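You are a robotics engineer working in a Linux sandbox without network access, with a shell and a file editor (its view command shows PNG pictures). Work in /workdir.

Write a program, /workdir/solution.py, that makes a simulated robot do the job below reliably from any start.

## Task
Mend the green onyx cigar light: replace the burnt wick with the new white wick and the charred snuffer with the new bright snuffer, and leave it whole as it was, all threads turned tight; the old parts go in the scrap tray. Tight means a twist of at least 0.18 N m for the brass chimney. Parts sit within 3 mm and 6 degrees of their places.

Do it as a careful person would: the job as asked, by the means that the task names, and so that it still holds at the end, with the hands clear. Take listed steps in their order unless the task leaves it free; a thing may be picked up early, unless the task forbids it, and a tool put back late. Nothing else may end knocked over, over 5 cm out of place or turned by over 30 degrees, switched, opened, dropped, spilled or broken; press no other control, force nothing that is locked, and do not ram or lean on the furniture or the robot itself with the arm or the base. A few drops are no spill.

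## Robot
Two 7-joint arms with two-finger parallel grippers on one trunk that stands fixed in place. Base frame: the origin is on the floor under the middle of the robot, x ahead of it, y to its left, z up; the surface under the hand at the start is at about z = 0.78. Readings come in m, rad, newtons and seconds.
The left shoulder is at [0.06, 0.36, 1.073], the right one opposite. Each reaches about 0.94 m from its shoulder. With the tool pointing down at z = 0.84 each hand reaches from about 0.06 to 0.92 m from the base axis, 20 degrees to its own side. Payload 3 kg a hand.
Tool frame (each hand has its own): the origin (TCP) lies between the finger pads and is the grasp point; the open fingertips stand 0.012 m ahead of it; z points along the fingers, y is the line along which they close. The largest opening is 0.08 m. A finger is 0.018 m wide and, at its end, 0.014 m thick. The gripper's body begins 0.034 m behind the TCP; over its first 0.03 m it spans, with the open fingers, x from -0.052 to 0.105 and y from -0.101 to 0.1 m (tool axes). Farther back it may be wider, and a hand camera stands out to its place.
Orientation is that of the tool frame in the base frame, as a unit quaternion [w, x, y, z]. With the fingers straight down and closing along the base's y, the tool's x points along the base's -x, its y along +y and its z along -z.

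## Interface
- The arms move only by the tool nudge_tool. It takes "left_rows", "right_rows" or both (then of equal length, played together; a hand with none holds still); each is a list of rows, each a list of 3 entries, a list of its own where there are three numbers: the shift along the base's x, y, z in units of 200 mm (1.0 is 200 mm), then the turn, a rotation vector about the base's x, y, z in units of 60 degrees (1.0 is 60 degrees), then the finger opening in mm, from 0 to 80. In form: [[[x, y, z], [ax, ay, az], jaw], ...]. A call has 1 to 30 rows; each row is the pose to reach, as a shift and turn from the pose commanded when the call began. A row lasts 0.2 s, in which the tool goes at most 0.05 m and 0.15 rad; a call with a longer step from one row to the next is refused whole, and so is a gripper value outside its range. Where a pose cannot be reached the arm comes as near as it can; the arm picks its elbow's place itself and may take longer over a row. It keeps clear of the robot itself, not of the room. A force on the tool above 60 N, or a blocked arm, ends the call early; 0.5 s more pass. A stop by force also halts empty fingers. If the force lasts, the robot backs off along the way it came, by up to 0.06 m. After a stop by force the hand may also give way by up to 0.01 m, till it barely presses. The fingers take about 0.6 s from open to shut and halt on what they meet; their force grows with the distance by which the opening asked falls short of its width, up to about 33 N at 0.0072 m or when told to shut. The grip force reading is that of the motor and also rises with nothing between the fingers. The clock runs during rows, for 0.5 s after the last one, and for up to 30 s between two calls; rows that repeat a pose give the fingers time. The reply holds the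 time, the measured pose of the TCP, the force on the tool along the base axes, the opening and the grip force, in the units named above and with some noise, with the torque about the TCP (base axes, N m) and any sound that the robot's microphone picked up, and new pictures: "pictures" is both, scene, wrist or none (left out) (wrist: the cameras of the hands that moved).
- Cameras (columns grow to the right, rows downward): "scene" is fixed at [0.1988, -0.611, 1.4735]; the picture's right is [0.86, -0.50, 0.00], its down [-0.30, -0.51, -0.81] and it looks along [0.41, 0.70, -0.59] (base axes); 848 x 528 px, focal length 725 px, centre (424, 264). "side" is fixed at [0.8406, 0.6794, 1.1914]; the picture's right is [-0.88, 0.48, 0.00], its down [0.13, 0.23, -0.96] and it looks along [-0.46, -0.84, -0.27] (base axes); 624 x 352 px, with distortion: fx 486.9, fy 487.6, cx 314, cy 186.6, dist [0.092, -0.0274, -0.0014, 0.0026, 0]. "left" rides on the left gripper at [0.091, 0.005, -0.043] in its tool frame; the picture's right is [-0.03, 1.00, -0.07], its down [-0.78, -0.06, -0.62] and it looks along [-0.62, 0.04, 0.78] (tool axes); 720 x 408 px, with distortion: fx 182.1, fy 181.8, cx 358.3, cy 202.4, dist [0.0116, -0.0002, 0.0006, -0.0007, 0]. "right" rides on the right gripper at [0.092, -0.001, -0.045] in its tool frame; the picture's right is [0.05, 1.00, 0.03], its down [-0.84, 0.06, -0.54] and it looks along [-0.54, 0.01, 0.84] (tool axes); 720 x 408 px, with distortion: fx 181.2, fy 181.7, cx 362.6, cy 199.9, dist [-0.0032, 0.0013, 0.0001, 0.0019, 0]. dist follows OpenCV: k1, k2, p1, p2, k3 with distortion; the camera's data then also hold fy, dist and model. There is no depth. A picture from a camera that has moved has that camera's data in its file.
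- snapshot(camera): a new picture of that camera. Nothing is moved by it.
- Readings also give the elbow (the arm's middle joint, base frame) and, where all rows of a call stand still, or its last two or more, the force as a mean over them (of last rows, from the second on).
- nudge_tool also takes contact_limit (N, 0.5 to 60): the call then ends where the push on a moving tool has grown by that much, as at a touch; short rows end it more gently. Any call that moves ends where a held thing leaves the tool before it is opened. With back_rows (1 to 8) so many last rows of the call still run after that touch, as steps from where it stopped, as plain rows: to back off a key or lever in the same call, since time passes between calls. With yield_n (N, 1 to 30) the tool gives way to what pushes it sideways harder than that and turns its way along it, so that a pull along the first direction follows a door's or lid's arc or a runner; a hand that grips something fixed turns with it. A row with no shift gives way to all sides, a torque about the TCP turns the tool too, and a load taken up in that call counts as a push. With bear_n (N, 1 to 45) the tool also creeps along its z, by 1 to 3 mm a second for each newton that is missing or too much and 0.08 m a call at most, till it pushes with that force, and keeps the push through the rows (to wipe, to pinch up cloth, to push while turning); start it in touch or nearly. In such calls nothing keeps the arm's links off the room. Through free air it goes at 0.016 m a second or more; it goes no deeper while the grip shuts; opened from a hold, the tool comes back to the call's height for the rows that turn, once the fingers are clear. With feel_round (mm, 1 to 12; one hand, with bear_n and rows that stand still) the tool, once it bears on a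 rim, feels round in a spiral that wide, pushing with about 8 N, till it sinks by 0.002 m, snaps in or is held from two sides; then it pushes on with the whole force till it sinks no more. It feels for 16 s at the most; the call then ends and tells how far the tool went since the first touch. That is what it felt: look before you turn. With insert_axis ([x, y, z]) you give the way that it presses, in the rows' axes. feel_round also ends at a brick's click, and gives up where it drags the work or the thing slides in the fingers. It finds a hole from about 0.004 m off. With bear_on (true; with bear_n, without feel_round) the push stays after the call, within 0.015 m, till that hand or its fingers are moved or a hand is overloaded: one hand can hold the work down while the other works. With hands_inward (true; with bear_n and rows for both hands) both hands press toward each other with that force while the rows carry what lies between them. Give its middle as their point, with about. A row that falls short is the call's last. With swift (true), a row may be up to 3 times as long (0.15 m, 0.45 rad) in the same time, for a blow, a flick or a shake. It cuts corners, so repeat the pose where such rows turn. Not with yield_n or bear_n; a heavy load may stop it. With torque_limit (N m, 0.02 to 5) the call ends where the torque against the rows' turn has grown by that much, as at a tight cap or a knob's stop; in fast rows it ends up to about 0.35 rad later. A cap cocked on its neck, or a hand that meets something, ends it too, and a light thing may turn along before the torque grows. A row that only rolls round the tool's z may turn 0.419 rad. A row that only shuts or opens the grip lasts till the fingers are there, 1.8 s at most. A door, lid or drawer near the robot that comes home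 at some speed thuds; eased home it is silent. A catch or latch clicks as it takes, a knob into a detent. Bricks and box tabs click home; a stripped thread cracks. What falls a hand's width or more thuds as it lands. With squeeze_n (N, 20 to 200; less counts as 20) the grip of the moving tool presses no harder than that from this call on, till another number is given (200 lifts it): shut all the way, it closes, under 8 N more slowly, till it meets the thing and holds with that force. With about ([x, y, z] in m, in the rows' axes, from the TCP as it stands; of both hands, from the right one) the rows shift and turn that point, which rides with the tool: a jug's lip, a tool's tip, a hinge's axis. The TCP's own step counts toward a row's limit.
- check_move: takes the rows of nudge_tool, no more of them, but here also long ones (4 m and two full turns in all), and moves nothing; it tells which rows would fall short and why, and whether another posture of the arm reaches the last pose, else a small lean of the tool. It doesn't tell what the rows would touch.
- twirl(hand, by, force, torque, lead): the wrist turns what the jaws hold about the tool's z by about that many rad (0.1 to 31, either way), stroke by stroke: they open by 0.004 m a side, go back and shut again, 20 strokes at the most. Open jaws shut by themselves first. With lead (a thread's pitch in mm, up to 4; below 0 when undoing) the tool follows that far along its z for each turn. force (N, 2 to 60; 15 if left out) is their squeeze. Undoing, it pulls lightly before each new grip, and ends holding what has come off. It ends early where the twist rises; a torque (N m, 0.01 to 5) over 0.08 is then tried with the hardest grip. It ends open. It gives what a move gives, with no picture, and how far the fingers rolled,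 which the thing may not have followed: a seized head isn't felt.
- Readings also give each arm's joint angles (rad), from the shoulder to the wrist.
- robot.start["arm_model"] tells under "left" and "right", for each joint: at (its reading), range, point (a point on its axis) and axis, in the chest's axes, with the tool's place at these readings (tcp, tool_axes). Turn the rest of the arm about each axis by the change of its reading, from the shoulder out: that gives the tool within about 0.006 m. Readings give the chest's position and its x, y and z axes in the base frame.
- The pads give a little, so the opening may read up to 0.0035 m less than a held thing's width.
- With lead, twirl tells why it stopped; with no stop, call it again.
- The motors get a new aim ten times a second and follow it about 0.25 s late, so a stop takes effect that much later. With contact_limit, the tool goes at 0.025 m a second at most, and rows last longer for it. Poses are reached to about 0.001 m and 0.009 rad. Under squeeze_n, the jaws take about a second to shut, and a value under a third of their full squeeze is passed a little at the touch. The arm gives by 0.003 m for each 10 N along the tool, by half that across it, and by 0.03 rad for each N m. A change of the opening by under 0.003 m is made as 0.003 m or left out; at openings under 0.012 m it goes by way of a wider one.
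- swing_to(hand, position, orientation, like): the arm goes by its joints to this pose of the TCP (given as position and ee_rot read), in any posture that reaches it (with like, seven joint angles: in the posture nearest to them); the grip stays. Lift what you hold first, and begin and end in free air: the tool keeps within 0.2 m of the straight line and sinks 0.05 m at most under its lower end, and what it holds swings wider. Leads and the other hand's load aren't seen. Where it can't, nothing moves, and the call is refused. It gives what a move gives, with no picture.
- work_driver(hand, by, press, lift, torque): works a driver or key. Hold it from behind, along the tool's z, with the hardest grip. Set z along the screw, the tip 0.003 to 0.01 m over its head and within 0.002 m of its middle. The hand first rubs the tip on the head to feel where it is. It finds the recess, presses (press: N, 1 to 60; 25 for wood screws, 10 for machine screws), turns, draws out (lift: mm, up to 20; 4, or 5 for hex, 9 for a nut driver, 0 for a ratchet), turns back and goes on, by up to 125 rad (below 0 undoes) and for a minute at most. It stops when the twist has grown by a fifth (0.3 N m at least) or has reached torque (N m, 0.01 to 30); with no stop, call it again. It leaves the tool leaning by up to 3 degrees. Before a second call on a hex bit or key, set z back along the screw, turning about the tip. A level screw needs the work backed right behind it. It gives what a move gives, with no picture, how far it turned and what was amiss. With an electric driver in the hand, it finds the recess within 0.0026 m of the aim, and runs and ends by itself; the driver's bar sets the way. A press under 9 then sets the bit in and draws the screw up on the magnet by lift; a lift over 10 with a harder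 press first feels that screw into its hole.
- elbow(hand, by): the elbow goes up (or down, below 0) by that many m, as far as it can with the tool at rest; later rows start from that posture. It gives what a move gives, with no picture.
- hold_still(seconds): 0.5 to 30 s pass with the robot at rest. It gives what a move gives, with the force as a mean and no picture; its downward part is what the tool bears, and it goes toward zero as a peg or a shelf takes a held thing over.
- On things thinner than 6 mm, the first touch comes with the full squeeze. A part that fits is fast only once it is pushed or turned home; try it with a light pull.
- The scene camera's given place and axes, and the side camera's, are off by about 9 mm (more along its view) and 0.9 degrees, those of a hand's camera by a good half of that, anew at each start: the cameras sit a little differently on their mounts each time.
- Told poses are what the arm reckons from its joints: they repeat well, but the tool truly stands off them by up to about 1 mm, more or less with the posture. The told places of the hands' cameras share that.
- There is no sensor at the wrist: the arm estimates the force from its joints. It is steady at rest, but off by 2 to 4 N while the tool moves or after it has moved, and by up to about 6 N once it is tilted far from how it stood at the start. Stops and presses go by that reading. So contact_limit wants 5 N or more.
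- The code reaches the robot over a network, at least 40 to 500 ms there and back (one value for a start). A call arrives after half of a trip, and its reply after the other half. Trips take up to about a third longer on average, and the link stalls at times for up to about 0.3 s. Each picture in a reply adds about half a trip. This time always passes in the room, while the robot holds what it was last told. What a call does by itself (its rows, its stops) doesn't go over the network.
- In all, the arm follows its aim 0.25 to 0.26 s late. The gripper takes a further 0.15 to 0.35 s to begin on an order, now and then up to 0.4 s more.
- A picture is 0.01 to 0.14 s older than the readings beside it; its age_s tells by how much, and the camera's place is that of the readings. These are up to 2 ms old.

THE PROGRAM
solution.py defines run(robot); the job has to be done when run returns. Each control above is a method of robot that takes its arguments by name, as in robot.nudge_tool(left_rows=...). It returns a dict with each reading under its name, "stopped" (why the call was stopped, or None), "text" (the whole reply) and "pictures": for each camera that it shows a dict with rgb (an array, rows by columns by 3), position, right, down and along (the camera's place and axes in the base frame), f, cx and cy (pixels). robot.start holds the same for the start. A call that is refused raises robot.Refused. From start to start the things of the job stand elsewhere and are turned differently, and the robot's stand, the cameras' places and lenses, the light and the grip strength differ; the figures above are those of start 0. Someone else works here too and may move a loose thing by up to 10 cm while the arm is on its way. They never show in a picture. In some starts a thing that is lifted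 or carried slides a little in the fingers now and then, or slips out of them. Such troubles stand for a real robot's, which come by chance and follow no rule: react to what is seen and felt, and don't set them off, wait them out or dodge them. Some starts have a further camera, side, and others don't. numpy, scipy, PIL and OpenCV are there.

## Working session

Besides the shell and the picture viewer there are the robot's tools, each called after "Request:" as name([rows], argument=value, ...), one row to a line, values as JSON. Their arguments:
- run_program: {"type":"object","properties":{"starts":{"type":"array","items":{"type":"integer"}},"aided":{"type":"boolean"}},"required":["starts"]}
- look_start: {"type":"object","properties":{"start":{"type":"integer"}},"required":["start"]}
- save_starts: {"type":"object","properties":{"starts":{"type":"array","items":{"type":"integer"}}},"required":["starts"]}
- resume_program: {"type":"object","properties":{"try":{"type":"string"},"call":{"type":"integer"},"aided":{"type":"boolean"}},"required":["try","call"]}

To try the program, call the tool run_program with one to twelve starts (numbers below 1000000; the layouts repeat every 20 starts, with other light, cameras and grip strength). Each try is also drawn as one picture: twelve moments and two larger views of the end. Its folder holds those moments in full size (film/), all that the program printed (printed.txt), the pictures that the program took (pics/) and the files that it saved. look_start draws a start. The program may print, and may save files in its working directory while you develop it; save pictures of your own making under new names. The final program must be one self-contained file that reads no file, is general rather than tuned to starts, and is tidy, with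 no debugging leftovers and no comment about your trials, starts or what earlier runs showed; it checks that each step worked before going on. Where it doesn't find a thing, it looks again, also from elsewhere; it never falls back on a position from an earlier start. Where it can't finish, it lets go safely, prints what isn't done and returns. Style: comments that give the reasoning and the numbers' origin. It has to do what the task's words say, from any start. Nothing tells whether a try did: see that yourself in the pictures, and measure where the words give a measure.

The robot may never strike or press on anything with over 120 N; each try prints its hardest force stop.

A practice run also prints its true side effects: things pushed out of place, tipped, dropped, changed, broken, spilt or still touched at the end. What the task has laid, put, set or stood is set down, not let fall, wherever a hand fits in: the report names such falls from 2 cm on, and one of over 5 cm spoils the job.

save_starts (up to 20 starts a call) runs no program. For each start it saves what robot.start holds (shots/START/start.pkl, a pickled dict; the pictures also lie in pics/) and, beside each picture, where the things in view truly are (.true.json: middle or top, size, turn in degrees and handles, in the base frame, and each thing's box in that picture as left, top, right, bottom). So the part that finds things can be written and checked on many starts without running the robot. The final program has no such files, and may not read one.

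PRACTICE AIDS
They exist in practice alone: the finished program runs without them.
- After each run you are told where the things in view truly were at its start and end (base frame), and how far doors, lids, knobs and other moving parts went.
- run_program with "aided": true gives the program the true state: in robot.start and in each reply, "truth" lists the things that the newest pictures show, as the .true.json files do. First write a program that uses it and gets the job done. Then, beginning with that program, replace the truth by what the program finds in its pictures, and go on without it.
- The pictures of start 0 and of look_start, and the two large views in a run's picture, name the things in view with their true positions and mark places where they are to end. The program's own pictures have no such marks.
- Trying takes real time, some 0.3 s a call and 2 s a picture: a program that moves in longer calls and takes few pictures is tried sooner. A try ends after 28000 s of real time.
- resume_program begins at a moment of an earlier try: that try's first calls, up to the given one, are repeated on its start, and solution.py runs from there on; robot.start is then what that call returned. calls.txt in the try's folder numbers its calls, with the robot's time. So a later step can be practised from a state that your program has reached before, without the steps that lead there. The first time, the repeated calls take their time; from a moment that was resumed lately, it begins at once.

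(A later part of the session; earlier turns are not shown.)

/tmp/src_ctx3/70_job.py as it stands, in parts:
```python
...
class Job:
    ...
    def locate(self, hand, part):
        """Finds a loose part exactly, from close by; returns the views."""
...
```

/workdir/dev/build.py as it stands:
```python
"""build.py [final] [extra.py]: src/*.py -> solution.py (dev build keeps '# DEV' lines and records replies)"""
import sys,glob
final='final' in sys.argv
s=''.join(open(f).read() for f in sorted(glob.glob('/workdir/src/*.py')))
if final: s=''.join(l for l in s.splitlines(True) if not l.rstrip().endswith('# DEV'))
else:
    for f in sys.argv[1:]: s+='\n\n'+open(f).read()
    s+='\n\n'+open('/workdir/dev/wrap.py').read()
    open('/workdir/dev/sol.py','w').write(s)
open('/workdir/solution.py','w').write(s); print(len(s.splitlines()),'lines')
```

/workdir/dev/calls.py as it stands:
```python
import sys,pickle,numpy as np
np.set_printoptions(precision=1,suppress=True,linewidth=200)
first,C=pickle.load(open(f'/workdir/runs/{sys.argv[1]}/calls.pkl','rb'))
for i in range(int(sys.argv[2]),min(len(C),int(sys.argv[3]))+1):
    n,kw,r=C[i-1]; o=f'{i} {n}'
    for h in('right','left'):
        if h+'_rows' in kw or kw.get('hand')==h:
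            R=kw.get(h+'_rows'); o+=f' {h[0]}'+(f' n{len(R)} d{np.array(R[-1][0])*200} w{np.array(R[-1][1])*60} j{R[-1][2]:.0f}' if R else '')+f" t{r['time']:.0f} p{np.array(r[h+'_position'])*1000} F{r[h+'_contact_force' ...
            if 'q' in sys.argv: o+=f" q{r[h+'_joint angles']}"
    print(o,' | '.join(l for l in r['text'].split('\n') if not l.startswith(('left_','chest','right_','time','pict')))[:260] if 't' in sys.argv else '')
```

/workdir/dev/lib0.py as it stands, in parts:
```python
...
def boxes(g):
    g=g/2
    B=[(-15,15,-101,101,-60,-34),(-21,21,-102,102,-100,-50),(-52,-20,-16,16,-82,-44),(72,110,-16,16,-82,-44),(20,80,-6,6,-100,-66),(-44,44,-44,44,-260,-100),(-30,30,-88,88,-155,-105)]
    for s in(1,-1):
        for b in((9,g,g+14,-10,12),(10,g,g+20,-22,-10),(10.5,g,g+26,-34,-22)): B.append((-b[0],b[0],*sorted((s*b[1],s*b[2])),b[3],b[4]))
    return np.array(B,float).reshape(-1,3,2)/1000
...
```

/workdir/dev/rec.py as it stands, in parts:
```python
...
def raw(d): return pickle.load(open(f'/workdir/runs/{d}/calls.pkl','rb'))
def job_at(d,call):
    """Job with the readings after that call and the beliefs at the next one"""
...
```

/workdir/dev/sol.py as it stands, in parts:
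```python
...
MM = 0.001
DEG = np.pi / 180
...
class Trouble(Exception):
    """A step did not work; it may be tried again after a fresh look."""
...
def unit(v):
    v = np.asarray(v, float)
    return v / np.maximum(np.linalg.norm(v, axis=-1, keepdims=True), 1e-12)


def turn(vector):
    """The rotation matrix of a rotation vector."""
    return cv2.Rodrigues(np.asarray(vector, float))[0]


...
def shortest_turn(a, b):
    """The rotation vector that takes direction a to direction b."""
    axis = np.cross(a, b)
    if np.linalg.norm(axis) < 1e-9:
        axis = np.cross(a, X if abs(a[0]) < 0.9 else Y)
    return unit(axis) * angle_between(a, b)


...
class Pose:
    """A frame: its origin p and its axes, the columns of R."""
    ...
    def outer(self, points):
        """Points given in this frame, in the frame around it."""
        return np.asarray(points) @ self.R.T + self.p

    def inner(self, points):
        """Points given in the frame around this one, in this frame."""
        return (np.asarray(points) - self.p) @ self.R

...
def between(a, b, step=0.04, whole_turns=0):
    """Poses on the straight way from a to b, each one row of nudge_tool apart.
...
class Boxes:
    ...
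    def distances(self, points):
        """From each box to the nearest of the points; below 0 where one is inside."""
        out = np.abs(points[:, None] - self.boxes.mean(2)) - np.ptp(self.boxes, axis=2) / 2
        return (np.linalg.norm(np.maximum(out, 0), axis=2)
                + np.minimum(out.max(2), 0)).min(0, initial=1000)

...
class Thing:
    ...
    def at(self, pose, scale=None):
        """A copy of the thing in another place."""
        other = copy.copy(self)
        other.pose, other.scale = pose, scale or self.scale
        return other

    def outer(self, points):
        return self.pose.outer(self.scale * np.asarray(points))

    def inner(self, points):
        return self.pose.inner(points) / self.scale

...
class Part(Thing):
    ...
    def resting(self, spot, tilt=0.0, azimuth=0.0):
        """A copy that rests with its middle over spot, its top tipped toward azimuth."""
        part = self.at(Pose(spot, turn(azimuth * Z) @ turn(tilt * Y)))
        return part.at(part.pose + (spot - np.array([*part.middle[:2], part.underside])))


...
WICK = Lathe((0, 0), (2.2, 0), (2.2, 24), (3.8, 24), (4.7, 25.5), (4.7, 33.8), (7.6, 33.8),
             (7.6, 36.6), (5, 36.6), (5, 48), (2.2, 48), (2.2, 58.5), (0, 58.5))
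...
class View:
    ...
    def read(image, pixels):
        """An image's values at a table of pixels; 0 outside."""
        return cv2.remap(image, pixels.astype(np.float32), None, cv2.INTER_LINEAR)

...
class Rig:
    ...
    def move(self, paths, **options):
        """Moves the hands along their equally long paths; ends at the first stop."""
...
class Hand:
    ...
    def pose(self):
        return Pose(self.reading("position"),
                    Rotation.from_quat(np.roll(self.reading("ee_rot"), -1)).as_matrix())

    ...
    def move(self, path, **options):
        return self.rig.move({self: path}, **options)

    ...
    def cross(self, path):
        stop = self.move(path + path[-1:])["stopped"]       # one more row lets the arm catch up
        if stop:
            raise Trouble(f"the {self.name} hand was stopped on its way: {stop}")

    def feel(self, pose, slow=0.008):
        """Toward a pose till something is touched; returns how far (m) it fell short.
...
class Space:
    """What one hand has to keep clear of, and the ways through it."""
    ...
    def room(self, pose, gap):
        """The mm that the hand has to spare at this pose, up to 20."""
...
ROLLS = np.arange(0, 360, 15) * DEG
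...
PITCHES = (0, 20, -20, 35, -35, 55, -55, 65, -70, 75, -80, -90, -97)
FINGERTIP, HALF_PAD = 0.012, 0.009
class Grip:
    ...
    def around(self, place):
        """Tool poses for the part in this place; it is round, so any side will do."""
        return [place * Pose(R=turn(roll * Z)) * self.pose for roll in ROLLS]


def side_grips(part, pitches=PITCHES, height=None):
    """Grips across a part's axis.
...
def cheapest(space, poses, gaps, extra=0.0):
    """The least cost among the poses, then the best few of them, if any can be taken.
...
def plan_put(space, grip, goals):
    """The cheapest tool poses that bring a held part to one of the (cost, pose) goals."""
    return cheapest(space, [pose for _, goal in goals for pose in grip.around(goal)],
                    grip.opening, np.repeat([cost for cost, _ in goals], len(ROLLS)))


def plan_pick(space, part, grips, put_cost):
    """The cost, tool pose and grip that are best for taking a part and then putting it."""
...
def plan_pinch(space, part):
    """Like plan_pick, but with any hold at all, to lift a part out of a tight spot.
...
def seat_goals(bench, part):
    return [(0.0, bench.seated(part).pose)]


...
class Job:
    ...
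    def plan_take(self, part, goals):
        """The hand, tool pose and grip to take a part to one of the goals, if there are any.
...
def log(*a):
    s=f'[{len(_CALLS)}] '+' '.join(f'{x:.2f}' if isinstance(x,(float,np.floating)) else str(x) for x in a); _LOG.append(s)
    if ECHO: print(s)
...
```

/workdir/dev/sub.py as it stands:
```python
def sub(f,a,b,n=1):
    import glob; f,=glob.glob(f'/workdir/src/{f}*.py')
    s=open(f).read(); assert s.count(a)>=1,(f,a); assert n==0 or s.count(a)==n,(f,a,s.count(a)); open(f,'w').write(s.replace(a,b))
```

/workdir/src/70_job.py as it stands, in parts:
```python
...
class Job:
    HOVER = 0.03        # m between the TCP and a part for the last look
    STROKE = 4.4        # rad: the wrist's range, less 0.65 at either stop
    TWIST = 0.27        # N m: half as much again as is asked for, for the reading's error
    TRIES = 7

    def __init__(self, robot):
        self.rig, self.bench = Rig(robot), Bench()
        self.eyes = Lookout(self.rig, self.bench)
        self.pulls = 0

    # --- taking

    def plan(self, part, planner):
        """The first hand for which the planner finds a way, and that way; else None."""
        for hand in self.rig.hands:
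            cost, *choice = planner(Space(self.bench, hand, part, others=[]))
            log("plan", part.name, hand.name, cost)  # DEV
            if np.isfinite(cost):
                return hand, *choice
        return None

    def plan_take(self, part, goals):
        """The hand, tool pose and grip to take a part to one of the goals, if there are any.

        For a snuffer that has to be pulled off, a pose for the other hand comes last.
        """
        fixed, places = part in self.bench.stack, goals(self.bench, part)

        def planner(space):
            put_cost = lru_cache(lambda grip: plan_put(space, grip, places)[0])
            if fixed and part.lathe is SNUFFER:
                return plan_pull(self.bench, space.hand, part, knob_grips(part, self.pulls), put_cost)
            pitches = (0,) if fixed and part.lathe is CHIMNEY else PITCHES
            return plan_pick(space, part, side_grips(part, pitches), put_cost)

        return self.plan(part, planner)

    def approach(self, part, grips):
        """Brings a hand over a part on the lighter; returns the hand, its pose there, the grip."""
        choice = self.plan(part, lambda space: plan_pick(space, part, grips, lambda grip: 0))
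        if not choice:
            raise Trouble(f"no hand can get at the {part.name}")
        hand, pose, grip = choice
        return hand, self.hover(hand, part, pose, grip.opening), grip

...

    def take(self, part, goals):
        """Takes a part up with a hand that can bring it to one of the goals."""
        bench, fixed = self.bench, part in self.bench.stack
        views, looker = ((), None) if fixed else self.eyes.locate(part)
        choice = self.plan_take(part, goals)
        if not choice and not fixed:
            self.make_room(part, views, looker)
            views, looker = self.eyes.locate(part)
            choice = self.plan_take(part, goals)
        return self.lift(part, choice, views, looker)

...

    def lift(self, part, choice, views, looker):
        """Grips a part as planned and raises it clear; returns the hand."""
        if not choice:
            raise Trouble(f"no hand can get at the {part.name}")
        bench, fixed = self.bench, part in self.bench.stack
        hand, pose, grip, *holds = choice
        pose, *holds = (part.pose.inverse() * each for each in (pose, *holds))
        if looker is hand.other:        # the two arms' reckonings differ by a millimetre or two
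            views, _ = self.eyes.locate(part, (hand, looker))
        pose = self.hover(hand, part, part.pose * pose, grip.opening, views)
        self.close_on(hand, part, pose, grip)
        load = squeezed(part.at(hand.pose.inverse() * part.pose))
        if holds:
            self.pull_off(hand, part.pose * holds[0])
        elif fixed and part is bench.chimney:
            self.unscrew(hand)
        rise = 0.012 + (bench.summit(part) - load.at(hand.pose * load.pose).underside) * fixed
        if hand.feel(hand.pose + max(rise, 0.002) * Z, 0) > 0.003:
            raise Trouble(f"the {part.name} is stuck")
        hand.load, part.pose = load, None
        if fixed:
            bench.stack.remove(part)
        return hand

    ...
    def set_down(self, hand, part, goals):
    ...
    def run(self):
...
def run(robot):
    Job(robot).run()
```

Request:
run_program(starts=[7,14,19,16,10,15], aided=true)

```text
start 7: the program ran to its end; ended at 546 s after 264 calls; force stops 0; side effects: none; picture: runs/036_start7/film.png
truly, at the start (base frame, m): white wick middle [0.567, -0.102, 0.719], turned -72.0 degrees; brass chimney middle [0.5, -0.056, 0.775], turned -88.0 degrees; bright snuffer middle [0.544, -0.222, 0.718], turned -119.0 degrees; charred snuffer middle [0.5, -0.056, 0.802], turned -88.0 degrees; scrap top [0.474, 0.062, 0.707], turned 79.0 degrees; cotton swab middle [0.602, -0.389, 0.767], turned 129.0 degrees; cotton swab middle [0.616, -0.359, 0.767], turned 129.0 degrees; cotton swab middle [0.649, -0.352, 0.767], turned 129.0 degrees; small screwdriver middle [0.667, -0.328, 0.754], turned -31.0 degrees; wooden tool block middle [0.632, -0.355, 0.712], turned -51.0 degrees; scrap tray middle [0.474, 0.062, 0.711], turned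 79.0 degrees; toothbrush middle [0.681, -0.219, 0.701], turned 5.0 degrees; yellow polishing cloth middle [0.678, 0.063, 0.694], its own corners [[0.587, 0.149, 0.694], [0.591, -0.023, 0.694], [0.764, -0.02, 0.694], [0.76, 0.152, 0.694]], 100% lying open; onyx cigar light body middle [0.5, -0.056, 0.74], turned -88.0 degrees; glass spirit pot middle [0.765, -0.312, 0.708], turned -131.0 degrees; green job board middle [0.458, -0.058, 0.714], turned -88.0 degrees
truly, at the end (base frame, m): white wick middle [0.5, -0.056, 0.76], turned -1.0 degrees; brass chimney middle [0.5, -0.056, 0.775], turned 109.0 degrees; bright snuffer middle [0.5, -0.056, 0.802], turned -43.0 degrees; burnt wick middle [0.495, 0.061, 0.713], turned 157.0 degrees; charred snuffer middle [0.452, 0.065, 0.722], turned -56.0 degrees; scrap top [0.474, 0.062, 0.707], turned 79.0 degrees; cotton swab middle [0.602, -0.389, 0.767], turned 129.0 degrees; cotton swab middle [0.616, -0.359, 0.767], turned 129.0 degrees
truly, parts that move: swab tin lid turns from 0 (shut) to 102 (open) degrees: -0 at the start, -0 to -0 on the way, -0 at the end
Trouble with the collar: the fingers met something on the way to the collar.

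start 14: the program ran to its end; ended at 756 s after 305 calls; force stops 0; side effects: none; picture: runs/036_start14/film.png
truly, at the start (base frame, m): white wick middle [0.646, -0.005, 0.75], turned -97.0 degrees; brass chimney middle [0.663, 0.121, 0.819], turned -87.0 degrees; bright snuffer middle [0.565, -0.056, 0.759], turned -124.0 degrees; charred snuffer middle [0.663, 0.121, 0.848], turned -87.0 degrees; scrap top [0.643, 0.225, 0.747], turned -81.0 degrees; cotton swab middle [0.754, -0.178, 0.811], turned 79.0 degrees; cotton swab middle [0.788, -0.169, 0.811], turned 79.0 degrees; cotton swab middle [0.816, -0.19, 0.811], turned 79.0 degrees; small screwdriver middle [0.848, -0.188, 0.796], turned -81.0 degrees; wooden tool block middle [0.802, -0.179, 0.752], turned -101.0 degrees; scrap tray middle [0.643, 0.225, 0.751], turned -81.0 degrees; toothbrush middle [0.842, -0.048, 0.741], turned 16.0 degrees; onyx cigar light body middle [0.663, 0.121, 0.782], turned -87.0 degrees; green job board middle [0.617, 0.119, 0.754], turned -87.0 degrees
truly, at the end (base frame, m): white wick middle [0.663, 0.122, 0.803], turned 57.0 degrees; brass chimney middle [0.663, 0.121, 0.819], turned -92.0 degrees; bright snuffer middle [0.663, 0.121, 0.848], turned -105.0 degrees; burnt wick middle [0.668, 0.233, 0.753], turned 158.0 degrees; charred snuffer middle [0.62, 0.222, 0.763], turned -141.0 degrees; scrap top [0.643, 0.225, 0.747], turned -81.0 degrees
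truly, parts that move: swab tin lid turns from 0 (shut) to 102 (open) degrees: -0 at the start, -0 to -0 on the way, -0 at the end
Trouble with the white wick: no hand can get at the white wick.

start 19: the program ran to its end; ended at 542 s after 270 calls; force stops 0; side effects: none; picture: runs/036_start19/film.png
truly, at the start (base frame, m): white wick middle [0.438, -0.05, 0.838], turned -105.0 degrees; brass chimney middle [0.615, 0.067, 0.903], turned -87.0 degrees; bright snuffer middle [0.49, 0.031, 0.838], turned 27.0 degrees; charred snuffer middle [0.615, 0.067, 0.934], turned -87.0 degrees; scrap top [0.561, 0.204, 0.824], turned 112.0 degrees; cotton swab middle [0.78, -0.28, 0.896], turned 112.0 degrees; cotton swab middle [0.754, -0.31, 0.896], turned 112.0 degrees; cotton swab middle [0.818, -0.283, 0.896], turned 112.0 degrees; toothbrush middle [0.763, -0.192, 0.817], turned 29.0 degrees; small screwdriver middle [0.847, -0.262, 0.88], turned -48.0 degrees; wooden tool block middle [0.799, -0.282, 0.83], turned -68.0 degrees; scrap tray middle [0.561, 0.204, 0.829], turned 112.0 degrees; onyx cigar light body middle [0.615, 0.067, 0.863], turned -87.0 degrees; green job board middle [0.566, 0.064, 0.832], turned -87.0 degrees; glass spirit pot middle [0.95, -0.214, 0.826], turned -53.0 degrees; yellow polishing cloth middle [0.781, 0.205, 0.809], its own corners [[0.666, 0.294, 0.81], [0.69, 0.096, 0.81], [0.89, 0.119, 0.81], [0.866, 0.317, 0.81]], 100% lying open
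truly, at the end (base frame, m): white wick middle [0.615, 0.066, 0.886], turned -177.0 degrees; brass chimney middle [0.615, 0.066, 0.903], turned 118.0 degrees; bright snuffer middle [0.615, 0.066, 0.934], turned 43.0 degrees; burnt wick middle [0.584, 0.219, 0.831], turned 62.0 degrees; charred snuffer middle [0.538, 0.195, 0.842], turned -82.0 degrees; scrap top [0.561, 0.204, 0.824], turned 112.0 degrees; scrap tray middle [0.561, 0.204, 0.829], turned 112.0 degrees
truly, parts that move: swab tin lid turns from 0 (shut) to 102 (open) degrees: -0 at the start, -0 to -0 on the way, -0 at the end

start 16: the program ran to its end; ended at 542 s after 277 calls; force stops 0; side effects: dl snuffer is still touched; picture: runs/036_start16/film.png
truly, at the start (base frame, m): white wick middle [0.598, -0.155, 0.764], turned -34.0 degrees; brass chimney middle [0.607, -0.084, 0.838], turned -90.0 degrees; bright snuffer middle [0.546, -0.326, 0.757], turned 34.0 degrees; charred snuffer middle [0.607, -0.084, 0.869], turned -90.0 degrees; scrap top [0.586, 0.063, 0.761], turned -98.0 degrees; cotton swab middle [0.627, -0.408, 0.818], turned 105.0 degrees; cotton swab middle [0.652, -0.386, 0.818], turned 105.0 degrees; cotton swab middle [0.683, -0.392, 0.818], turned 105.0 degrees; small screwdriver middle [0.71, -0.378, 0.805], turned -55.0 degrees; scrap tray middle [0.586, 0.063, 0.766], turned -98.0 degrees; wooden tool block middle [0.668, -0.389, 0.763], turned -75.0 degrees; yellow polishing cloth middle [0.79, 0.015, 0.746], its own corners [[0.701, 0.113, 0.746], [0.691, -0.07, 0.746], [0.874, -0.08, 0.746], [0.884, 0.102, 0.746]], 100% lying open; onyx cigar light body middle [0.607, -0.084, 0.799], turned -90.0 degrees; toothbrush middle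 [0.761, -0.301, 0.754], turned 19.0 degrees; green job board middle [0.558, -0.084, 0.768], turned -90.0 degrees; swab tin lid middle [0.979, 0.033, 0.764], turned to -0.0 degrees (shut 0.0, open 102.0)
truly, at the end (base frame, m): white wick middle [0.606, -0.085, 0.821], turned 57.0 degrees; brass chimney middle [0.606, -0.084, 0.838], turned 169.0 degrees; bright snuffer middle [0.343, -0.403, 1.12], turned 106.0 degrees; burnt wick middle [0.609, 0.062, 0.768], turned 137.0 degrees; charred snuffer middle [0.559, 0.063, 0.778], turned -96.0 degrees; scrap top [0.583, 0.062, 0.761], turned -98.0 degrees; cotton swab middle [0.627, -0.408, 0.818], turned 105.0 degrees; cotton swab middle [0.652, -0.386, 0.818], turned 105.0 degrees
truly, parts that move: swab tin lid turns from 0 (shut) to 102 (open) degrees: -0 at the start, -0 to -0 on the way, -0 at the end
Trouble with the bright snuffer: no hand can get at the bright snuffer.
Trouble with the bright snuffer: the right hand cannot put the bright snuffer there.
Trouble with the bright snuffer: the right hand cannot put the bright snuffer there.
Trouble with the bright snuffer: the right hand cannot put the bright snuffer there.
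Trouble with the bright snuffer: the right hand cannot put the bright snuffer there.
Trouble with the bright snuffer: the right hand cannot put the bright snuffer there.
Trouble with the bright snuffer: the right hand cannot put the bright snuffer there.
Stopped, as the right hand cannot put the bright snuffer there. Not done: mount the bright snuffer, review the charred snuffer, review the burnt wick

start 10: the program ran to its end; ended at 537 s after 266 calls; force stops 0; side effects: none; picture: runs/036_start10/film.png
truly, at the start (base frame, m): white wick middle [0.672, -0.331, 0.707], turned -160.0 degrees; brass chimney middle [0.66, -0.15, 0.772], turned -98.0 degrees; bright snuffer middle [0.538, -0.187, 0.716], turned 83.0 degrees; charred snuffer middle [0.66, -0.15, 0.799], turned -98.0 degrees; scrap top [0.644, -0.026, 0.704], turned 86.0 degrees; scrap tray middle [0.644, -0.026, 0.708], turned 86.0 degrees; onyx cigar light body middle [0.66, -0.15, 0.738], turned -98.0 degrees; green job board middle [0.618, -0.143, 0.711], turned -98.0 degrees; yellow polishing cloth middle [0.833, -0.032, 0.691], its own corners [[0.744, 0.057, 0.692], [0.743, -0.116, 0.691], [0.916, -0.118, 0.692], [0.917, 0.054, 0.691]], 100% lying open
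truly, at the end (base frame, m): white wick middle [0.66, -0.149, 0.757], turned 25.0 degrees; brass chimney middle [0.66, -0.149, 0.772], turned 151.0 degrees; bright snuffer middle [0.66, -0.149, 0.799], turned 74.0 degrees; burnt wick middle [0.668, -0.025, 0.71], turned 179.0 degrees; charred snuffer middle [0.623, -0.026, 0.719], turned -109.0 degrees; scrap top [0.644, -0.026, 0.704], turned 86.0 degrees
truly, parts that move: swab tin lid turns from 0 (shut) to 102 (open) degrees: -0 at the start, -0 to -0 on the way, -0 at the end

start 15: the program ran to its end; ended at 514 s after 245 calls; force stops 0; side effects: none; picture: runs/036_start15/film.png
truly, at the start (base frame, m): white wick middle [0.612, -0.256, 0.802], turned -25.0 degrees; brass chimney middle [0.565, -0.079, 0.876], turned -85.0 degrees; bright snuffer middle [0.545, -0.213, 0.811], turned -126.0 degrees; charred snuffer middle [0.565, -0.079, 0.907], turned -85.0 degrees; scrap top [0.531, 0.046, 0.798], turned -68.0 degrees; cotton swab middle [0.673, -0.422, 0.862], turned 85.0 degrees; cotton swab middle [0.705, -0.409, 0.862], turned 85.0 degrees; cotton swab middle [0.735, -0.428, 0.862], turned 85.0 degrees; small screwdriver middle [0.768, -0.422, 0.847], turned -75.0 degrees; scrap tray middle [0.531, 0.046, 0.803], turned -68.0 degrees; wooden tool block middle [0.72, -0.418, 0.802], turned -95.0 degrees; toothbrush middle [0.751, -0.307, 0.791], turned 4.0 degrees; onyx cigar light body middle [0.565, -0.079, 0.836], turned -85.0 degrees; yellow polishing cloth middle [0.742, 0.055, 0.783], its own corners [[0.637, 0.15, 0.783], [0.646, -0.044, 0.783], [0.841, -0.037, 0.784], [0.833, 0.157, 0.783]], 100% lying open; green job board middle [0.516, -0.084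, 0.806], turned -85.0 degrees; glass spirit pot middle [0.897, -0.354, 0.798], turned -81.0 degrees
truly, at the end (base frame, m): white wick middle [0.565, -0.08, 0.858], turned 61.0 degrees; brass chimney middle [0.565, -0.08, 0.876], turned 7.0 degrees; bright snuffer middle [0.565, -0.08, 0.906], turned -139.0 degrees; burnt wick middle [0.554, 0.051, 0.806], turned -162.0 degrees; charred snuffer middle [0.509, 0.036, 0.815], turned -83.0 degrees; scrap top [0.531, 0.044, 0.798], turned -69.0 degrees; cotton swab middle [0.673, -0.422, 0.862], turned 85.0 degrees; cotton swab middle [0.705, -0.409, 0.862], turned 85.0 degrees
truly, parts that move: swab tin lid turns from 0 (shut) to 102 (open) degrees: -0 at the start, -0 to -0 on the way, -0 at the end
```

```bash
cd /workdir && dev/lg 036_start16 215 | head -30; echo; grep -B8 -A3 TROUBLE runs/036_start7/log.txt | cut -c1-200; echo;  grep -B8 -A16 TROUBLE runs/036_start14/log.txt | grep -v "force on the" | cut -c1-170; grep -h elbow runs/036*/log.txt | head -12
```

```text
[217] stroke [2.6 0.6 -0.7] 0.07
[222] stroke [0.7 0.4 1.2] 0.02
[227] stroke [3.2 0.8 1.1] 0.08
[232] -> nudge_tool stopped in row 3 (right hand): the torque grew by the amount asked; the commanded pose is now the measured one 
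[233] -> nudge_tool stopped in row 3 (right hand): the torque grew by the amount asked; the commanded pose is now the measured one 
[234] -> nudge_tool stopped in row 3 (right hand): the torque grew by the amount asked; the commanded pose is now the measured one 
[234] tight 0.22 41.3
[240] lighter 2 0.35 [0.53 0.61 0. ] E[-0.01 0.46 0.25]
[240] seat chimney [0.66 0.66 0.21 0.23] [0.2 -0.7 0.16] 0.19 E[0.19 -0.24 0.65] tilt 0/0
[240] absent bright snuffer [0.0, 0.11, 0.18]
[244] locate bright snuffer [0.58 0.52 0.59 0.74] 0.84 0.32 E[0.21 1.02 -0.36] tilt 118/117
[244] plan bright snuffer right inf
[244] plan bright snuffer left inf
[244] plan bright snuffer right inf
[244] plan bright snuffer left inf
[244] plan bright snuffer right 6.06
[246] confirm bright snuffer 0.85 [-0.02 -0.02 0.08] E[0.19 1. -0.27] tilt 118/117
[248] grip bright snuffer right pitch 117.98 off [-0.24 0.22 -0.1 ] gap -1.01 [1. 0.5 1.6] G 41.2
[251] held bright snuffer E[2.55 1.47 -0.54] tilt 118/114
[252] set down -0.60 [-0.1 -0.1 1.9]
[255] confirm bright snuffer 0.79 [3.96 -2.1 0.28] E[3.7 0.97 -0. ] tilt 116/118
[260] locate bright snuffer [0.68 0.69 0.58 0.91] 0.91 0.65 E[0.61 0.6 -0.3 ] tilt 118/118
[260] plan bright snuffer right inf
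[260] plan bright snuffer left inf
[260] TROUBLE no hand can get at the bright snuffer
[263] elbow [0.2 0.28 0.43 2.25 -0.19 0.64 -2.9 ]
[267] locate bright snuffer [0.5 0.61 0.6 0.79] 0.89 0.70 E[0.01 0.39 -0.23] tilt 118/118
[267] absent bright snuffer [0.0, 0.11, 0.18]
[271] locate bright snuffer [0.49 0.6 0.62 0.81] 0.91 0.71 E[0.07 0.69 -0.27] tilt 119/118
[271] plan bright snuffer right inf

[82] elbow [ 0.45  0.37  0.15  2.28 -0.1   0.49 -3.35]
[84] held chimney E[-0.38  0.08  1.14] tilt 0/1 age0
[85]   -> nudge_tool stopped in row 13 (right hand): the force on the tool changed by as much as was asked; the commanded pose now  
[85] set down 0.37 [-1.5 -0.4 -1.5]
[88] confirm chimney 0.82 [ 0.29 -0.13 -0.11] E[-0.03 -0.15  0.24] tilt 0/0 age0
[88] plan collar right 2.78
[90] lighter 1 0.68 [-0.86  0.78  0.  ] E[-0.31  0.46  0.04]
[91]   -> nudge_tool stopped in row 7 (right hand): the force on the tool changed by as much as was asked; the commanded pose now l 
[91] TROUBLE the fingers met something on the way to the collar
[97] lighter 2 0.57 [-0.02 -0.21  0.  ] E[-0.33  0.25  0.04]
[97] seat collar [0.63 0.63 0.15 0.13] [-0.02 -0.05 -0.3 ] 0.26 E[-0.35  0.2  -0.07] tilt 0/0 age0
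[97] plan collar right 2.71

[123] grip white wick right pitch 88.74 off [-0.04 -0.05  0.38] gap -3.24 [-1.4  0.6  0. ] G 34.3
[126] held white wick E[ 1.94 -0.99 -0.61] tilt 89/89 age0
[127] set down -0.42 [-0.5  0.2  0.1]
[130] confirm white wick 0.51 [-1.23 -0.7   0.01] E[ 1.19 -0.8   0.16] tilt 89/90 age0
[134] locate white wick [-0.03  0.85] 0.85 0.65 E[ 0.47 -0.88  0.84] tilt 90/90 age0
[134] plan white wick right inf
[134] plan white wick left inf
[134] TROUBLE no hand can get at the white wick
[141] locate white wick [-0.01  0.77] 0.87 0.67 E[ 0.55 -0.63  0.88] tilt 90/90 age0
[141] absent white wick [0.07, 0.03, -0.02]
[146] locate white wick [0.03 0.78] 0.88 0.67 E[ 0.58 -0.58  0.71] tilt 89/90 age0
[146] plan white wick right inf
[146] plan white wick left inf
[146] plan white wick right inf
[146] plan white wick left inf
[146] plan white wick right 1.82
[148] confirm white wick 0.80 [-0.05 -0.05 -0.04] E[ 0.55 -0.63  0.66] tilt 89/90 age0
[150] grip white wick right pitch 89.30 off [ 0.9   0.23 -0.19] gap -5.06 [-1.9  2.1  0.7] G 33.7
[153] held white wick E[0.21 0.15 0.39] tilt 89/90 age0
[154] set down 0.01 [-1.3  2.   0.5]
[157] confirm white wick 0.47 [-0.27 -0.14 -0.08] E[-0.16  0.09  0.6 ] tilt 91/90 age0
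[162] locate white wick [-0.01  0.76] 0.86 0.47 E[ 0.56 -0.68  0.39] tilt 90/90 age0
[162] plan white wick right 8.64
[14] elbow [-0.16  0.12  0.4   2.49  0.29  0.2  -0.57]
[23] elbow [-0.07  0.65  0.44  1.86 -0.41  0.72 -0.96]
[83] elbow [-0.06  0.65  0.42  1.86 -0.4   0.71 -3.24]
[106] elbow [ 0.87  0.81 -0.3   1.8  -1.23  1.11 -0.63]
[120] elbow [ 0.29  0.57 -0.12  2.09 -0.65  0.45  1.82]
[139] elbow [-0.05  0.56  0.38  2.13  0.55  0.21 -1.32]
[231] elbow [ 0.66  0.6  -0.34  1.87  0.29  0.72  0.3 ]
[250] elbow [ 0.68  0.47 -0.34  2.23 -0.26  0.07  0.66]
[253] elbow [ 0.1   0.55  0.24  1.91 -0.06  0.68 -1.22]
[259] elbow [ 0.19  0.78  0.36  1.79 -0.43  0.65 -2.34]
[262] elbow [ 0.18  0.87  0.35  1.64 -0.41  0.71 -2.93]
[22] elbow [ 0.61  1.    0.13  1.   -0.12  1.14 -1.89]
```

```bash
cd /workdir && python3 dev/calls.py 036_start7 88 93 | cut -c1-220; dev/lg 036_start16 271 | head -12;  cat > /tmp/a.py <<'E'
from rec import *
for d,c,n in (('036_start16',244,'new_snuffer'),('036_start16',260,'new_snuffer'),('036_start14',134,'new_wick'),('036_start14',162,'new_wick')):
    j=job_at(d,c); b=j.bench; p=getattr(b,n)
    print(d,c,'at',b.board.inner(p.middle),'axis',p.pose.axis,'lighter',b.lighter.pose.p)
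    for h in j.rig.hands:
        sp=Space(b,h,p,others=[]); G=side_grips(p)
        print(' ',h.name,'pick',np.array([cheapest(sp,g.around(p.pose),g.opening)[0] for g in G]).round(1))
        print(' ',h.name,'put ',np.array([plan_put(sp,g,seat_goals(b,p))[0] for g in G]).round(1))
print(PITCHES)
E
dev/py /tmp/a.py
```

```text
88 snapshot 
89 nudge_tool r n16 d[ 88.  -32.6  40. ] w[  -0.2   -0.  -102.3] j26 t204 p[500.7 -55.8 808. ] F[1.2, -1.4, -3.2] g26.7/0.0 
90 snapshot 
91 nudge_tool r n10 d[ -1.    0.3 -27.3] w[ 0.1 -0.4 -0.2] j26 t207 p[499.5 -56.1 787.3] F[-1.8, -0.2, -1.2] g26.7/0.1 
92 nudge_tool r n1 d[0. 0. 0.] w[0. 0. 0.] j37 t208 p[499.5 -56.  787.3] F[-1.9, -0.2, -1.3] g36.6/0.1 
93 nudge_tool r n4 d[ 0.   0.  28.7] w[0. 0. 0.] j37 t209 p[499.7 -55.3 816.4] F[-0.4, 0.0, -0.6] g36.6/0.0 
[271] locate bright snuffer [0.49 0.6 0.62 0.81] 0.91 0.71 E[0.07 0.69 -0.27] tilt 119/118
[271] plan bright snuffer right inf
[271] plan bright snuffer left inf
[271] plan bright snuffer right inf
[271] plan bright snuffer left inf
[271] plan bright snuffer right 1.98
[273] confirm bright snuffer 0.90 [0.16 0.08 -0.11] E[0.21 0.77 -0.38] tilt 119/118
[275] grip bright snuffer right pitch 118.61 off [0.22 -0.17 -1.14] gap -2.19 [0.7 1.2 1.6] G 41.4
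[276] TROUBLE the right hand cannot put the bright snuffer there
[276] TROUBLE the right hand cannot put the bright snuffer there
[276] TROUBLE the right hand cannot put the bright snuffer there
[276] TROUBLE the right hand cannot put the bright snuffer there
036_start16 244 at [ -12.53 -232.65    1.55] axis [-0.03 -0.88 -0.47] lighter [ 0.61 -0.08  0.76]
  right pick [inf inf inf inf inf inf inf inf inf inf inf inf inf]
  right put  [1.5 1.4 1.4 1.7 1.5 1.9 1.6 2.  1.7 2.  1.7 1.8 1.8]
  left pick [inf inf inf inf inf inf inf inf inf inf inf inf inf]
  left put  [1.4 1.3 1.4 1.4 1.5 1.8 1.6 1.8 1.7 2.1 1.8 1.8 1.8]
036_start16 260 at [-47.    47.63  13.41] axis [-0.11 -0.87 -0.48] lighter [ 0.61 -0.08  0.76]
  right pick [inf inf inf inf inf inf inf inf inf inf inf inf inf]
  right put  [1.6 1.5 1.3 1.8 1.4 1.9 1.5 1.9 1.7 2.  1.7 1.7 1.7]
  left pick [inf inf inf inf inf inf inf inf inf inf inf inf inf]
  left put  [1.4 1.3 1.4 1.4 1.5 1.8 1.6 1.8 1.7 2.1 1.8 1.8 1.8]
036_start14 134 at [  48.61 -120.07    7.81] axis [-0.27  0.96 -0.  ] lighter [0.66 0.12 0.74]
  right pick [inf inf inf inf inf inf inf inf inf inf inf inf inf]
  right put  [2.6 2.1 2.4 2.2 1.9 2.7 2.1 inf 2.3 inf 2.5 7.7 inf]
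  left pick [inf inf inf inf inf inf inf inf inf inf inf inf inf]
  left put  [ 2.7  2.1  2.1  1.9  2.   3.6  2.4  inf  2.7  inf  2.7 12.   inf]
036_start14 162 at [  50.01 -120.47    7.36] axis [-0.67 -0.74  0.  ] lighter [0.66 0.12 0.74]
  right pick [inf inf inf inf inf inf inf inf inf 1.7 1.4 1.1 1.1]
  right put  [2.7 2.2 2.3 2.2 1.9 2.8 2.1 inf 2.2 inf 2.5 7.6 inf]
  left pick [inf inf inf inf inf inf inf inf inf 1.6 1.1 0.9 0.9]
  left put  [ 2.7  2.1  2.1  1.9  2.   3.6  2.4  inf  2.7  inf  2.7 12.   inf]
(0, 20, -20, 35, -35, 55, -55, 65, -70, 75, -80, -90, -97)
```

```bash
cd /workdir && cat > /tmp/a.py <<'E'
from rec import *
d='036_start7'; j=job_at(d,91); b=j.bench; h=j.rig.right
print(Space(b,h,b.collar).room(h.pose+-.006*Z,h.gap), h.pose.inner(b.lighter.outer([0,-21,83]))/MM, h.pose.inner(b.lighter.outer([0,0,83]))/MM)
print(raw(d)[1][90][2]['stopped'])
# all contact stops in free air?
import glob,re
for d in sorted(glob.glob('/workdir/runs/03[456]*')):
    for l in open(d+'/log.txt'):
        if 'TROUBLE' in l and ('met some' in l or 'stuck' in l): print(d[-11:],l.strip())
E
dev/py /tmp/a.py
```

```text
4.932208708635821 [17.53  4.63  9.34] [-0.53 -0.29  9.28]
stopped in row 7 (right hand): the force on the tool changed by as much as was asked; the commanded pose now lies on the row's line, as far along as the tool got
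/036_start7 [91] TROUBLE the fingers met something on the way to the collar
```

```bash
cd /workdir && cat > /tmp/e.py <<'E'
from sub import sub
sub('50','''        which adds some 6 N to the 5 N that the arm can tell from its friction.
        """
        start = self.pose
        near = pose + min(slow, np.linalg.norm(start.p - pose.p)) * unit(start.p - pose.p)
        self.move(between(start, near, 0.005) + between(near, pose, 0.0014), contact_limit=5)
        return float((pose.p - self.pose.p) @ unit(pose.p - start.p))
''','''        which adds some 6 N to the 5 N that the arm can tell from its friction.
        That friction can pass for a touch too, but not twice in one place.
        """
        way = unit(pose.p - self.pose.p)
        near = pose + -min(slow, np.linalg.norm(pose.p - self.pose.p)) * way
        path = between(self.pose, near, 0.005) + between(near, pose, 0.0014)
        last = np.inf
        while True:
            stopped = self.move(path, contact_limit=5)["stopped"]
            short = float((pose.p - self.pose.p) @ way)
            if not stopped or short > last - 0.0015:
                return short
            path, last = between(self.pose, pose, 0.0014), short
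''')
sub('50','''        # Brushes and cloths lie about on the table; they end under 1 cm above the board.
        over_litter = (corners[6:, :, 2].min() - self.bench.board.pose.p[2]) / MM - 10
''','')
sub('50','''        return min(20, over_litter, over_floor[6:].min(),
                   (boxes.distances(near) - self.MARGINS).min())''','''        return min(20, over_floor[6:].min(), (boxes.distances(near) - self.MARGINS).min())''')
sub('50','''        4 cm at its ends and 14 cm behind it.
''','''        4 cm at its ends and 14 cm behind it. Brushes and cloths may lie in that
        strip too, but they end under 15 mm above the board.
''')
sub('50','''        return (off_board.max(initial=0) / 70) ** 2 + (in_clutter.max(initial=0) / 15) ** 2
''','''        in_litter = np.minimum(off_board, 15 - z)
        return sum((depths.max(initial=0) / tolerance) ** 2
                   for depths, tolerance in ((off_board, 70), (in_clutter, 15), (in_litter, 6)))
''')
sub('60','''    axis = part.pose.axis
    pinch = part.pose.p - (part.pose.p @ axis) * axis       # on its axis, nearest to the TCP
    R = turn(shortest_turn(axis, axis * (1, 0, 1)))
    return part.at(Pose(pinch * (1, 0, 1) + R @ (part.pose.p - pinch), R @ part.pose.R))
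''','''    along = part.pose.p @ part.pose.axis
    pinch = part.pose.p - along * part.pose.axis        # on its axis, nearest to the TCP
    axis = unit(part.pose.axis * (1, 0, 1))
    return part.at(Pose(pinch * (1, 0, 1) + along * axis, np.c_[np.cross(Y, axis), Y, axis]))
''')
sub('60','''        if np.count_nonzero((abs(x) < HALF_PAD - 3 * MM) & (z < FINGERTIP)) > len(cloud) / 5:
''','''        if (np.count_nonzero((abs(x) < HALF_PAD - 3 * MM) & (z < FINGERTIP)) > len(cloud) / 5
                and abs(part.pose.axis @ R[:, 1]) < np.sin(50 * DEG)):
''')
sub('60','''    return chosen[:4]


def parking_goals(bench, part, tilts=None):
    """Places where a part can wait: standing if it can be, but a wick lying."""
    tilts = tilts or ([90] if part.lathe is WICK else [tilt for tilt in part.rests if tilt <= 90])
    return [(cost + tilt / 10, part.resting(spot, tilt * DEG, azimuth).pose)
            for tilt in tilts for cost, spot in parking_spots(bench, part)[:2 if tilt else 4]
            for azimuth in (ROLLS[::4] if tilt else [0])]
''','''    return chosen[:5]


def parking_goals(bench, part, tilts=None):
    """Places where a part can wait: standing if it can be, but a wick lying."""
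    tilts = tilts or ([90] if part.lathe is WICK else [tilt for tilt in part.rests if tilt <= 90])
    return [(cost + tilt / 10, part.resting(spot, tilt * DEG, azimuth).pose)
            for cost, spot in parking_spots(bench, part) for tilt in tilts
            for azimuth in (ROLLS[::3] if tilt % 180 else [0])]


def staging_goals(bench, part, tilts, hand, goals):
    """The best parking places from which the hand can then take a part to one of the goals."""
    space, places = Space(bench, hand, part, others=[]), goals(bench, part)
    grips, put_cost = side_grips(part), lru_cache(lambda grip: plan_put(space, grip, places)[0])
    return sorted(((cost + min(plan_pick(space, part.at(pose), grips, put_cost)[0], 30), pose)
                   for cost, pose in parking_goals(bench, part, tilts)), key=lambda pair: pair[0])
''')
E
dev/py /tmp/e.py; python3 dev/build.py; cat > /tmp/a.py <<'E'
from rec import *
for d,c,n in (('036_start16',244,'new_snuffer'),('036_start14',118,'new_wick')):
    j=job_at(d,c); b=j.bench; p=getattr(b,n)
    t=time.time(); print(j.plan_take(p,seat_goals) is not None,time.time()-t)
    t=time.time(); print(j.plan_take(p,parking_goals) is not None,time.time()-t)
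    for tilts in (None,[p.pose.tilt/DEG]):
        t=time.time(); g=staging_goals(b,p,tilts,j.rig.right,seat_goals); print(time.time()-t,len(g))
        for cst,pose in g[:4]: print(round(cst,1),b.board.inner(p.at(pose).middle),pose.axis)
E
dev/py /tmp/a.py
```

```text
2075 lines
[0] plan bright snuffer right 44.12
True 0.19424724578857422
[0] plan bright snuffer right 48.71
True 1.0879225730895996
12.381327867507935 85
1.9 [-50.    50.    12.21] [0. 0. 1.]
2.0 [-50.    10.    12.21] [0. 0. 1.]
2.0 [-50.   -40.    12.21] [0. 0. 1.]
2.2 [  50.   -110.     12.21] [0. 0. 1.]
2.7792105674743652 40
17.1 [-50.    50.    13.86] [-0.88  0.   -0.47]
17.2 [-50.    10.    13.86] [-0.88  0.   -0.47]
17.2 [-50.   -40.    13.86] [-0.88  0.   -0.47]
17.4 [-50.   -40.    13.86] [-0.62  0.62 -0.47]
[0] plan white wick right inf
[0] plan white wick left inf
False 0.09495353698730469
[0] plan white wick right inf
[0] plan white wick left inf
False 0.10147953033447266
3.630155563354492 40
15.3 [  50.   -120.      7.58] [-0.71  0.71  0.  ]
15.7 [-60.    70.     7.58] [-1.  0.  0.]
15.7 [  50.   -120.      7.58] [ 0.71 -0.71  0.  ]
15.7 [  50.   -120.      7.58] [-0.71 -0.71  0.  ]
3.7332375049591064 40
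15.3 [  50.   -120.      7.58] [-0.71  0.71  0.  ]
15.7 [-60.    70.     7.58] [-1.  0.  0.]
15.7 [  50.   -120.      7.58] [ 0.71 -0.71  0.  ]
15.7 [  50.   -120.      7.58] [-0.71 -0.71  0.  ]
```

```bash
cd /workdir && cat > /tmp/e.py <<'E'
from sub import sub
sub('60','return [(cost + tilt / 10, part','return [(cost + (tilt - tilts[0]) / 10, part')
sub('60','''    """The best parking places from which the hand can then take a part to one of the goals."""''','''    """Parking places, each dearer by what it then costs to take the part on to its goals."""''')
sub('60','''    return sorted(((cost + min(plan_pick(space, part.at(pose), grips, put_cost)[0], 30), pose)
                   for cost, pose in parking_goals(bench, part, tilts)), key=lambda pair: pair[0])''','''    return [(cost + min(plan_pick(space, part.at(pose), grips, put_cost)[0], 30), pose)
            for cost, pose in parking_goals(bench, part, tilts)]''')
sub('70','''        """The first hand for which the planner finds a way, and that way; else None."""
        for hand in self.rig.hands:
            cost, *choice = planner(Space(self.bench, hand, part, others=[]))
            log("plan", part.name, hand.name, cost)  # DEV
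            if np.isfinite(cost):
                return hand, *choice
        return None
''','''        """The least cost that the planner finds, then that hand and its way (None: no way).

        The right hand does the work unless the left is much better placed.
        """
        best = np.inf, None
        for hand, handicap in zip(self.rig.hands, (0, self.DETOUR)):
            if handicap + 2 < best[0]:
                cost, *way = planner(Space(self.bench, hand, part, others=[]))
                log("plan", part.name, hand.name, cost)  # DEV
                if cost + handicap < best[0]:
                    best = cost + handicap, (hand, *way)
        return best
''')
sub('70','''    TRIES = 7
''','''    DETOUR = 7          # what a change of hands or a second grip is worth in the planner's costs
    TRIES = 7
''')
sub('70','''        """The hand, tool pose and grip to take a part to one of the goals, if there are any.
''','''        """The cost, and the hand, tool pose and grip, of taking a part to one of the goals.
''')
sub('70','''        choice = self.plan(part, lambda space: plan_pick(space, part, grips''','''        _, choice = self.plan(part, lambda space: plan_pick(space, part, grips''')
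s=open('/workdir/src/70_job.py').read()
a=s.index('    def take(self'); b=s.index('    def lift(self')
s=s[:a]+'''    def take(self, part, goals, detours=2):
        """Takes a part up with a hand that can bring it to one of the goals; returns the hand.

        A part that lies awkwardly is first moved to a free spot, and stood up if it can be.
        """
        if part in self.bench.stack:
            return self.lift(part, self.plan_take(part, goals)[1])
        views, looker = self.eyes.locate(part)
        cost, choice = self.plan_take(part, goals)
        if detours and cost > self.DETOUR + 2:
            first_cost, first, tilts = *self.plan_take(part, parking_goals), None
            pinch_cost, pinch = self.plan(part, lambda space: plan_pinch(space, part))
            if pinch_cost + self.DETOUR / 2 < first_cost:
                first_cost, first, tilts = pinch_cost, pinch, [part.pose.tilt / DEG]
            if first_cost + self.DETOUR < cost:
                hand = self.lift(part, first, views, looker)
                self.set_down(hand, part, partial(staging_goals, tilts=tilts, hand=hand, goals=goals))
                return self.take(part, goals, detours - 1)
        return self.lift(part, choice, views, looker)

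'''+s[b:]
open('/workdir/src/70_job.py','w').write(s)
sub('70','def lift(self, part, choice, views, looker):','def lift(self, part, choice, views=(), looker=None):')
E
dev/py /tmp/e.py; python3 dev/build.py
```

```text
2081 lines
```

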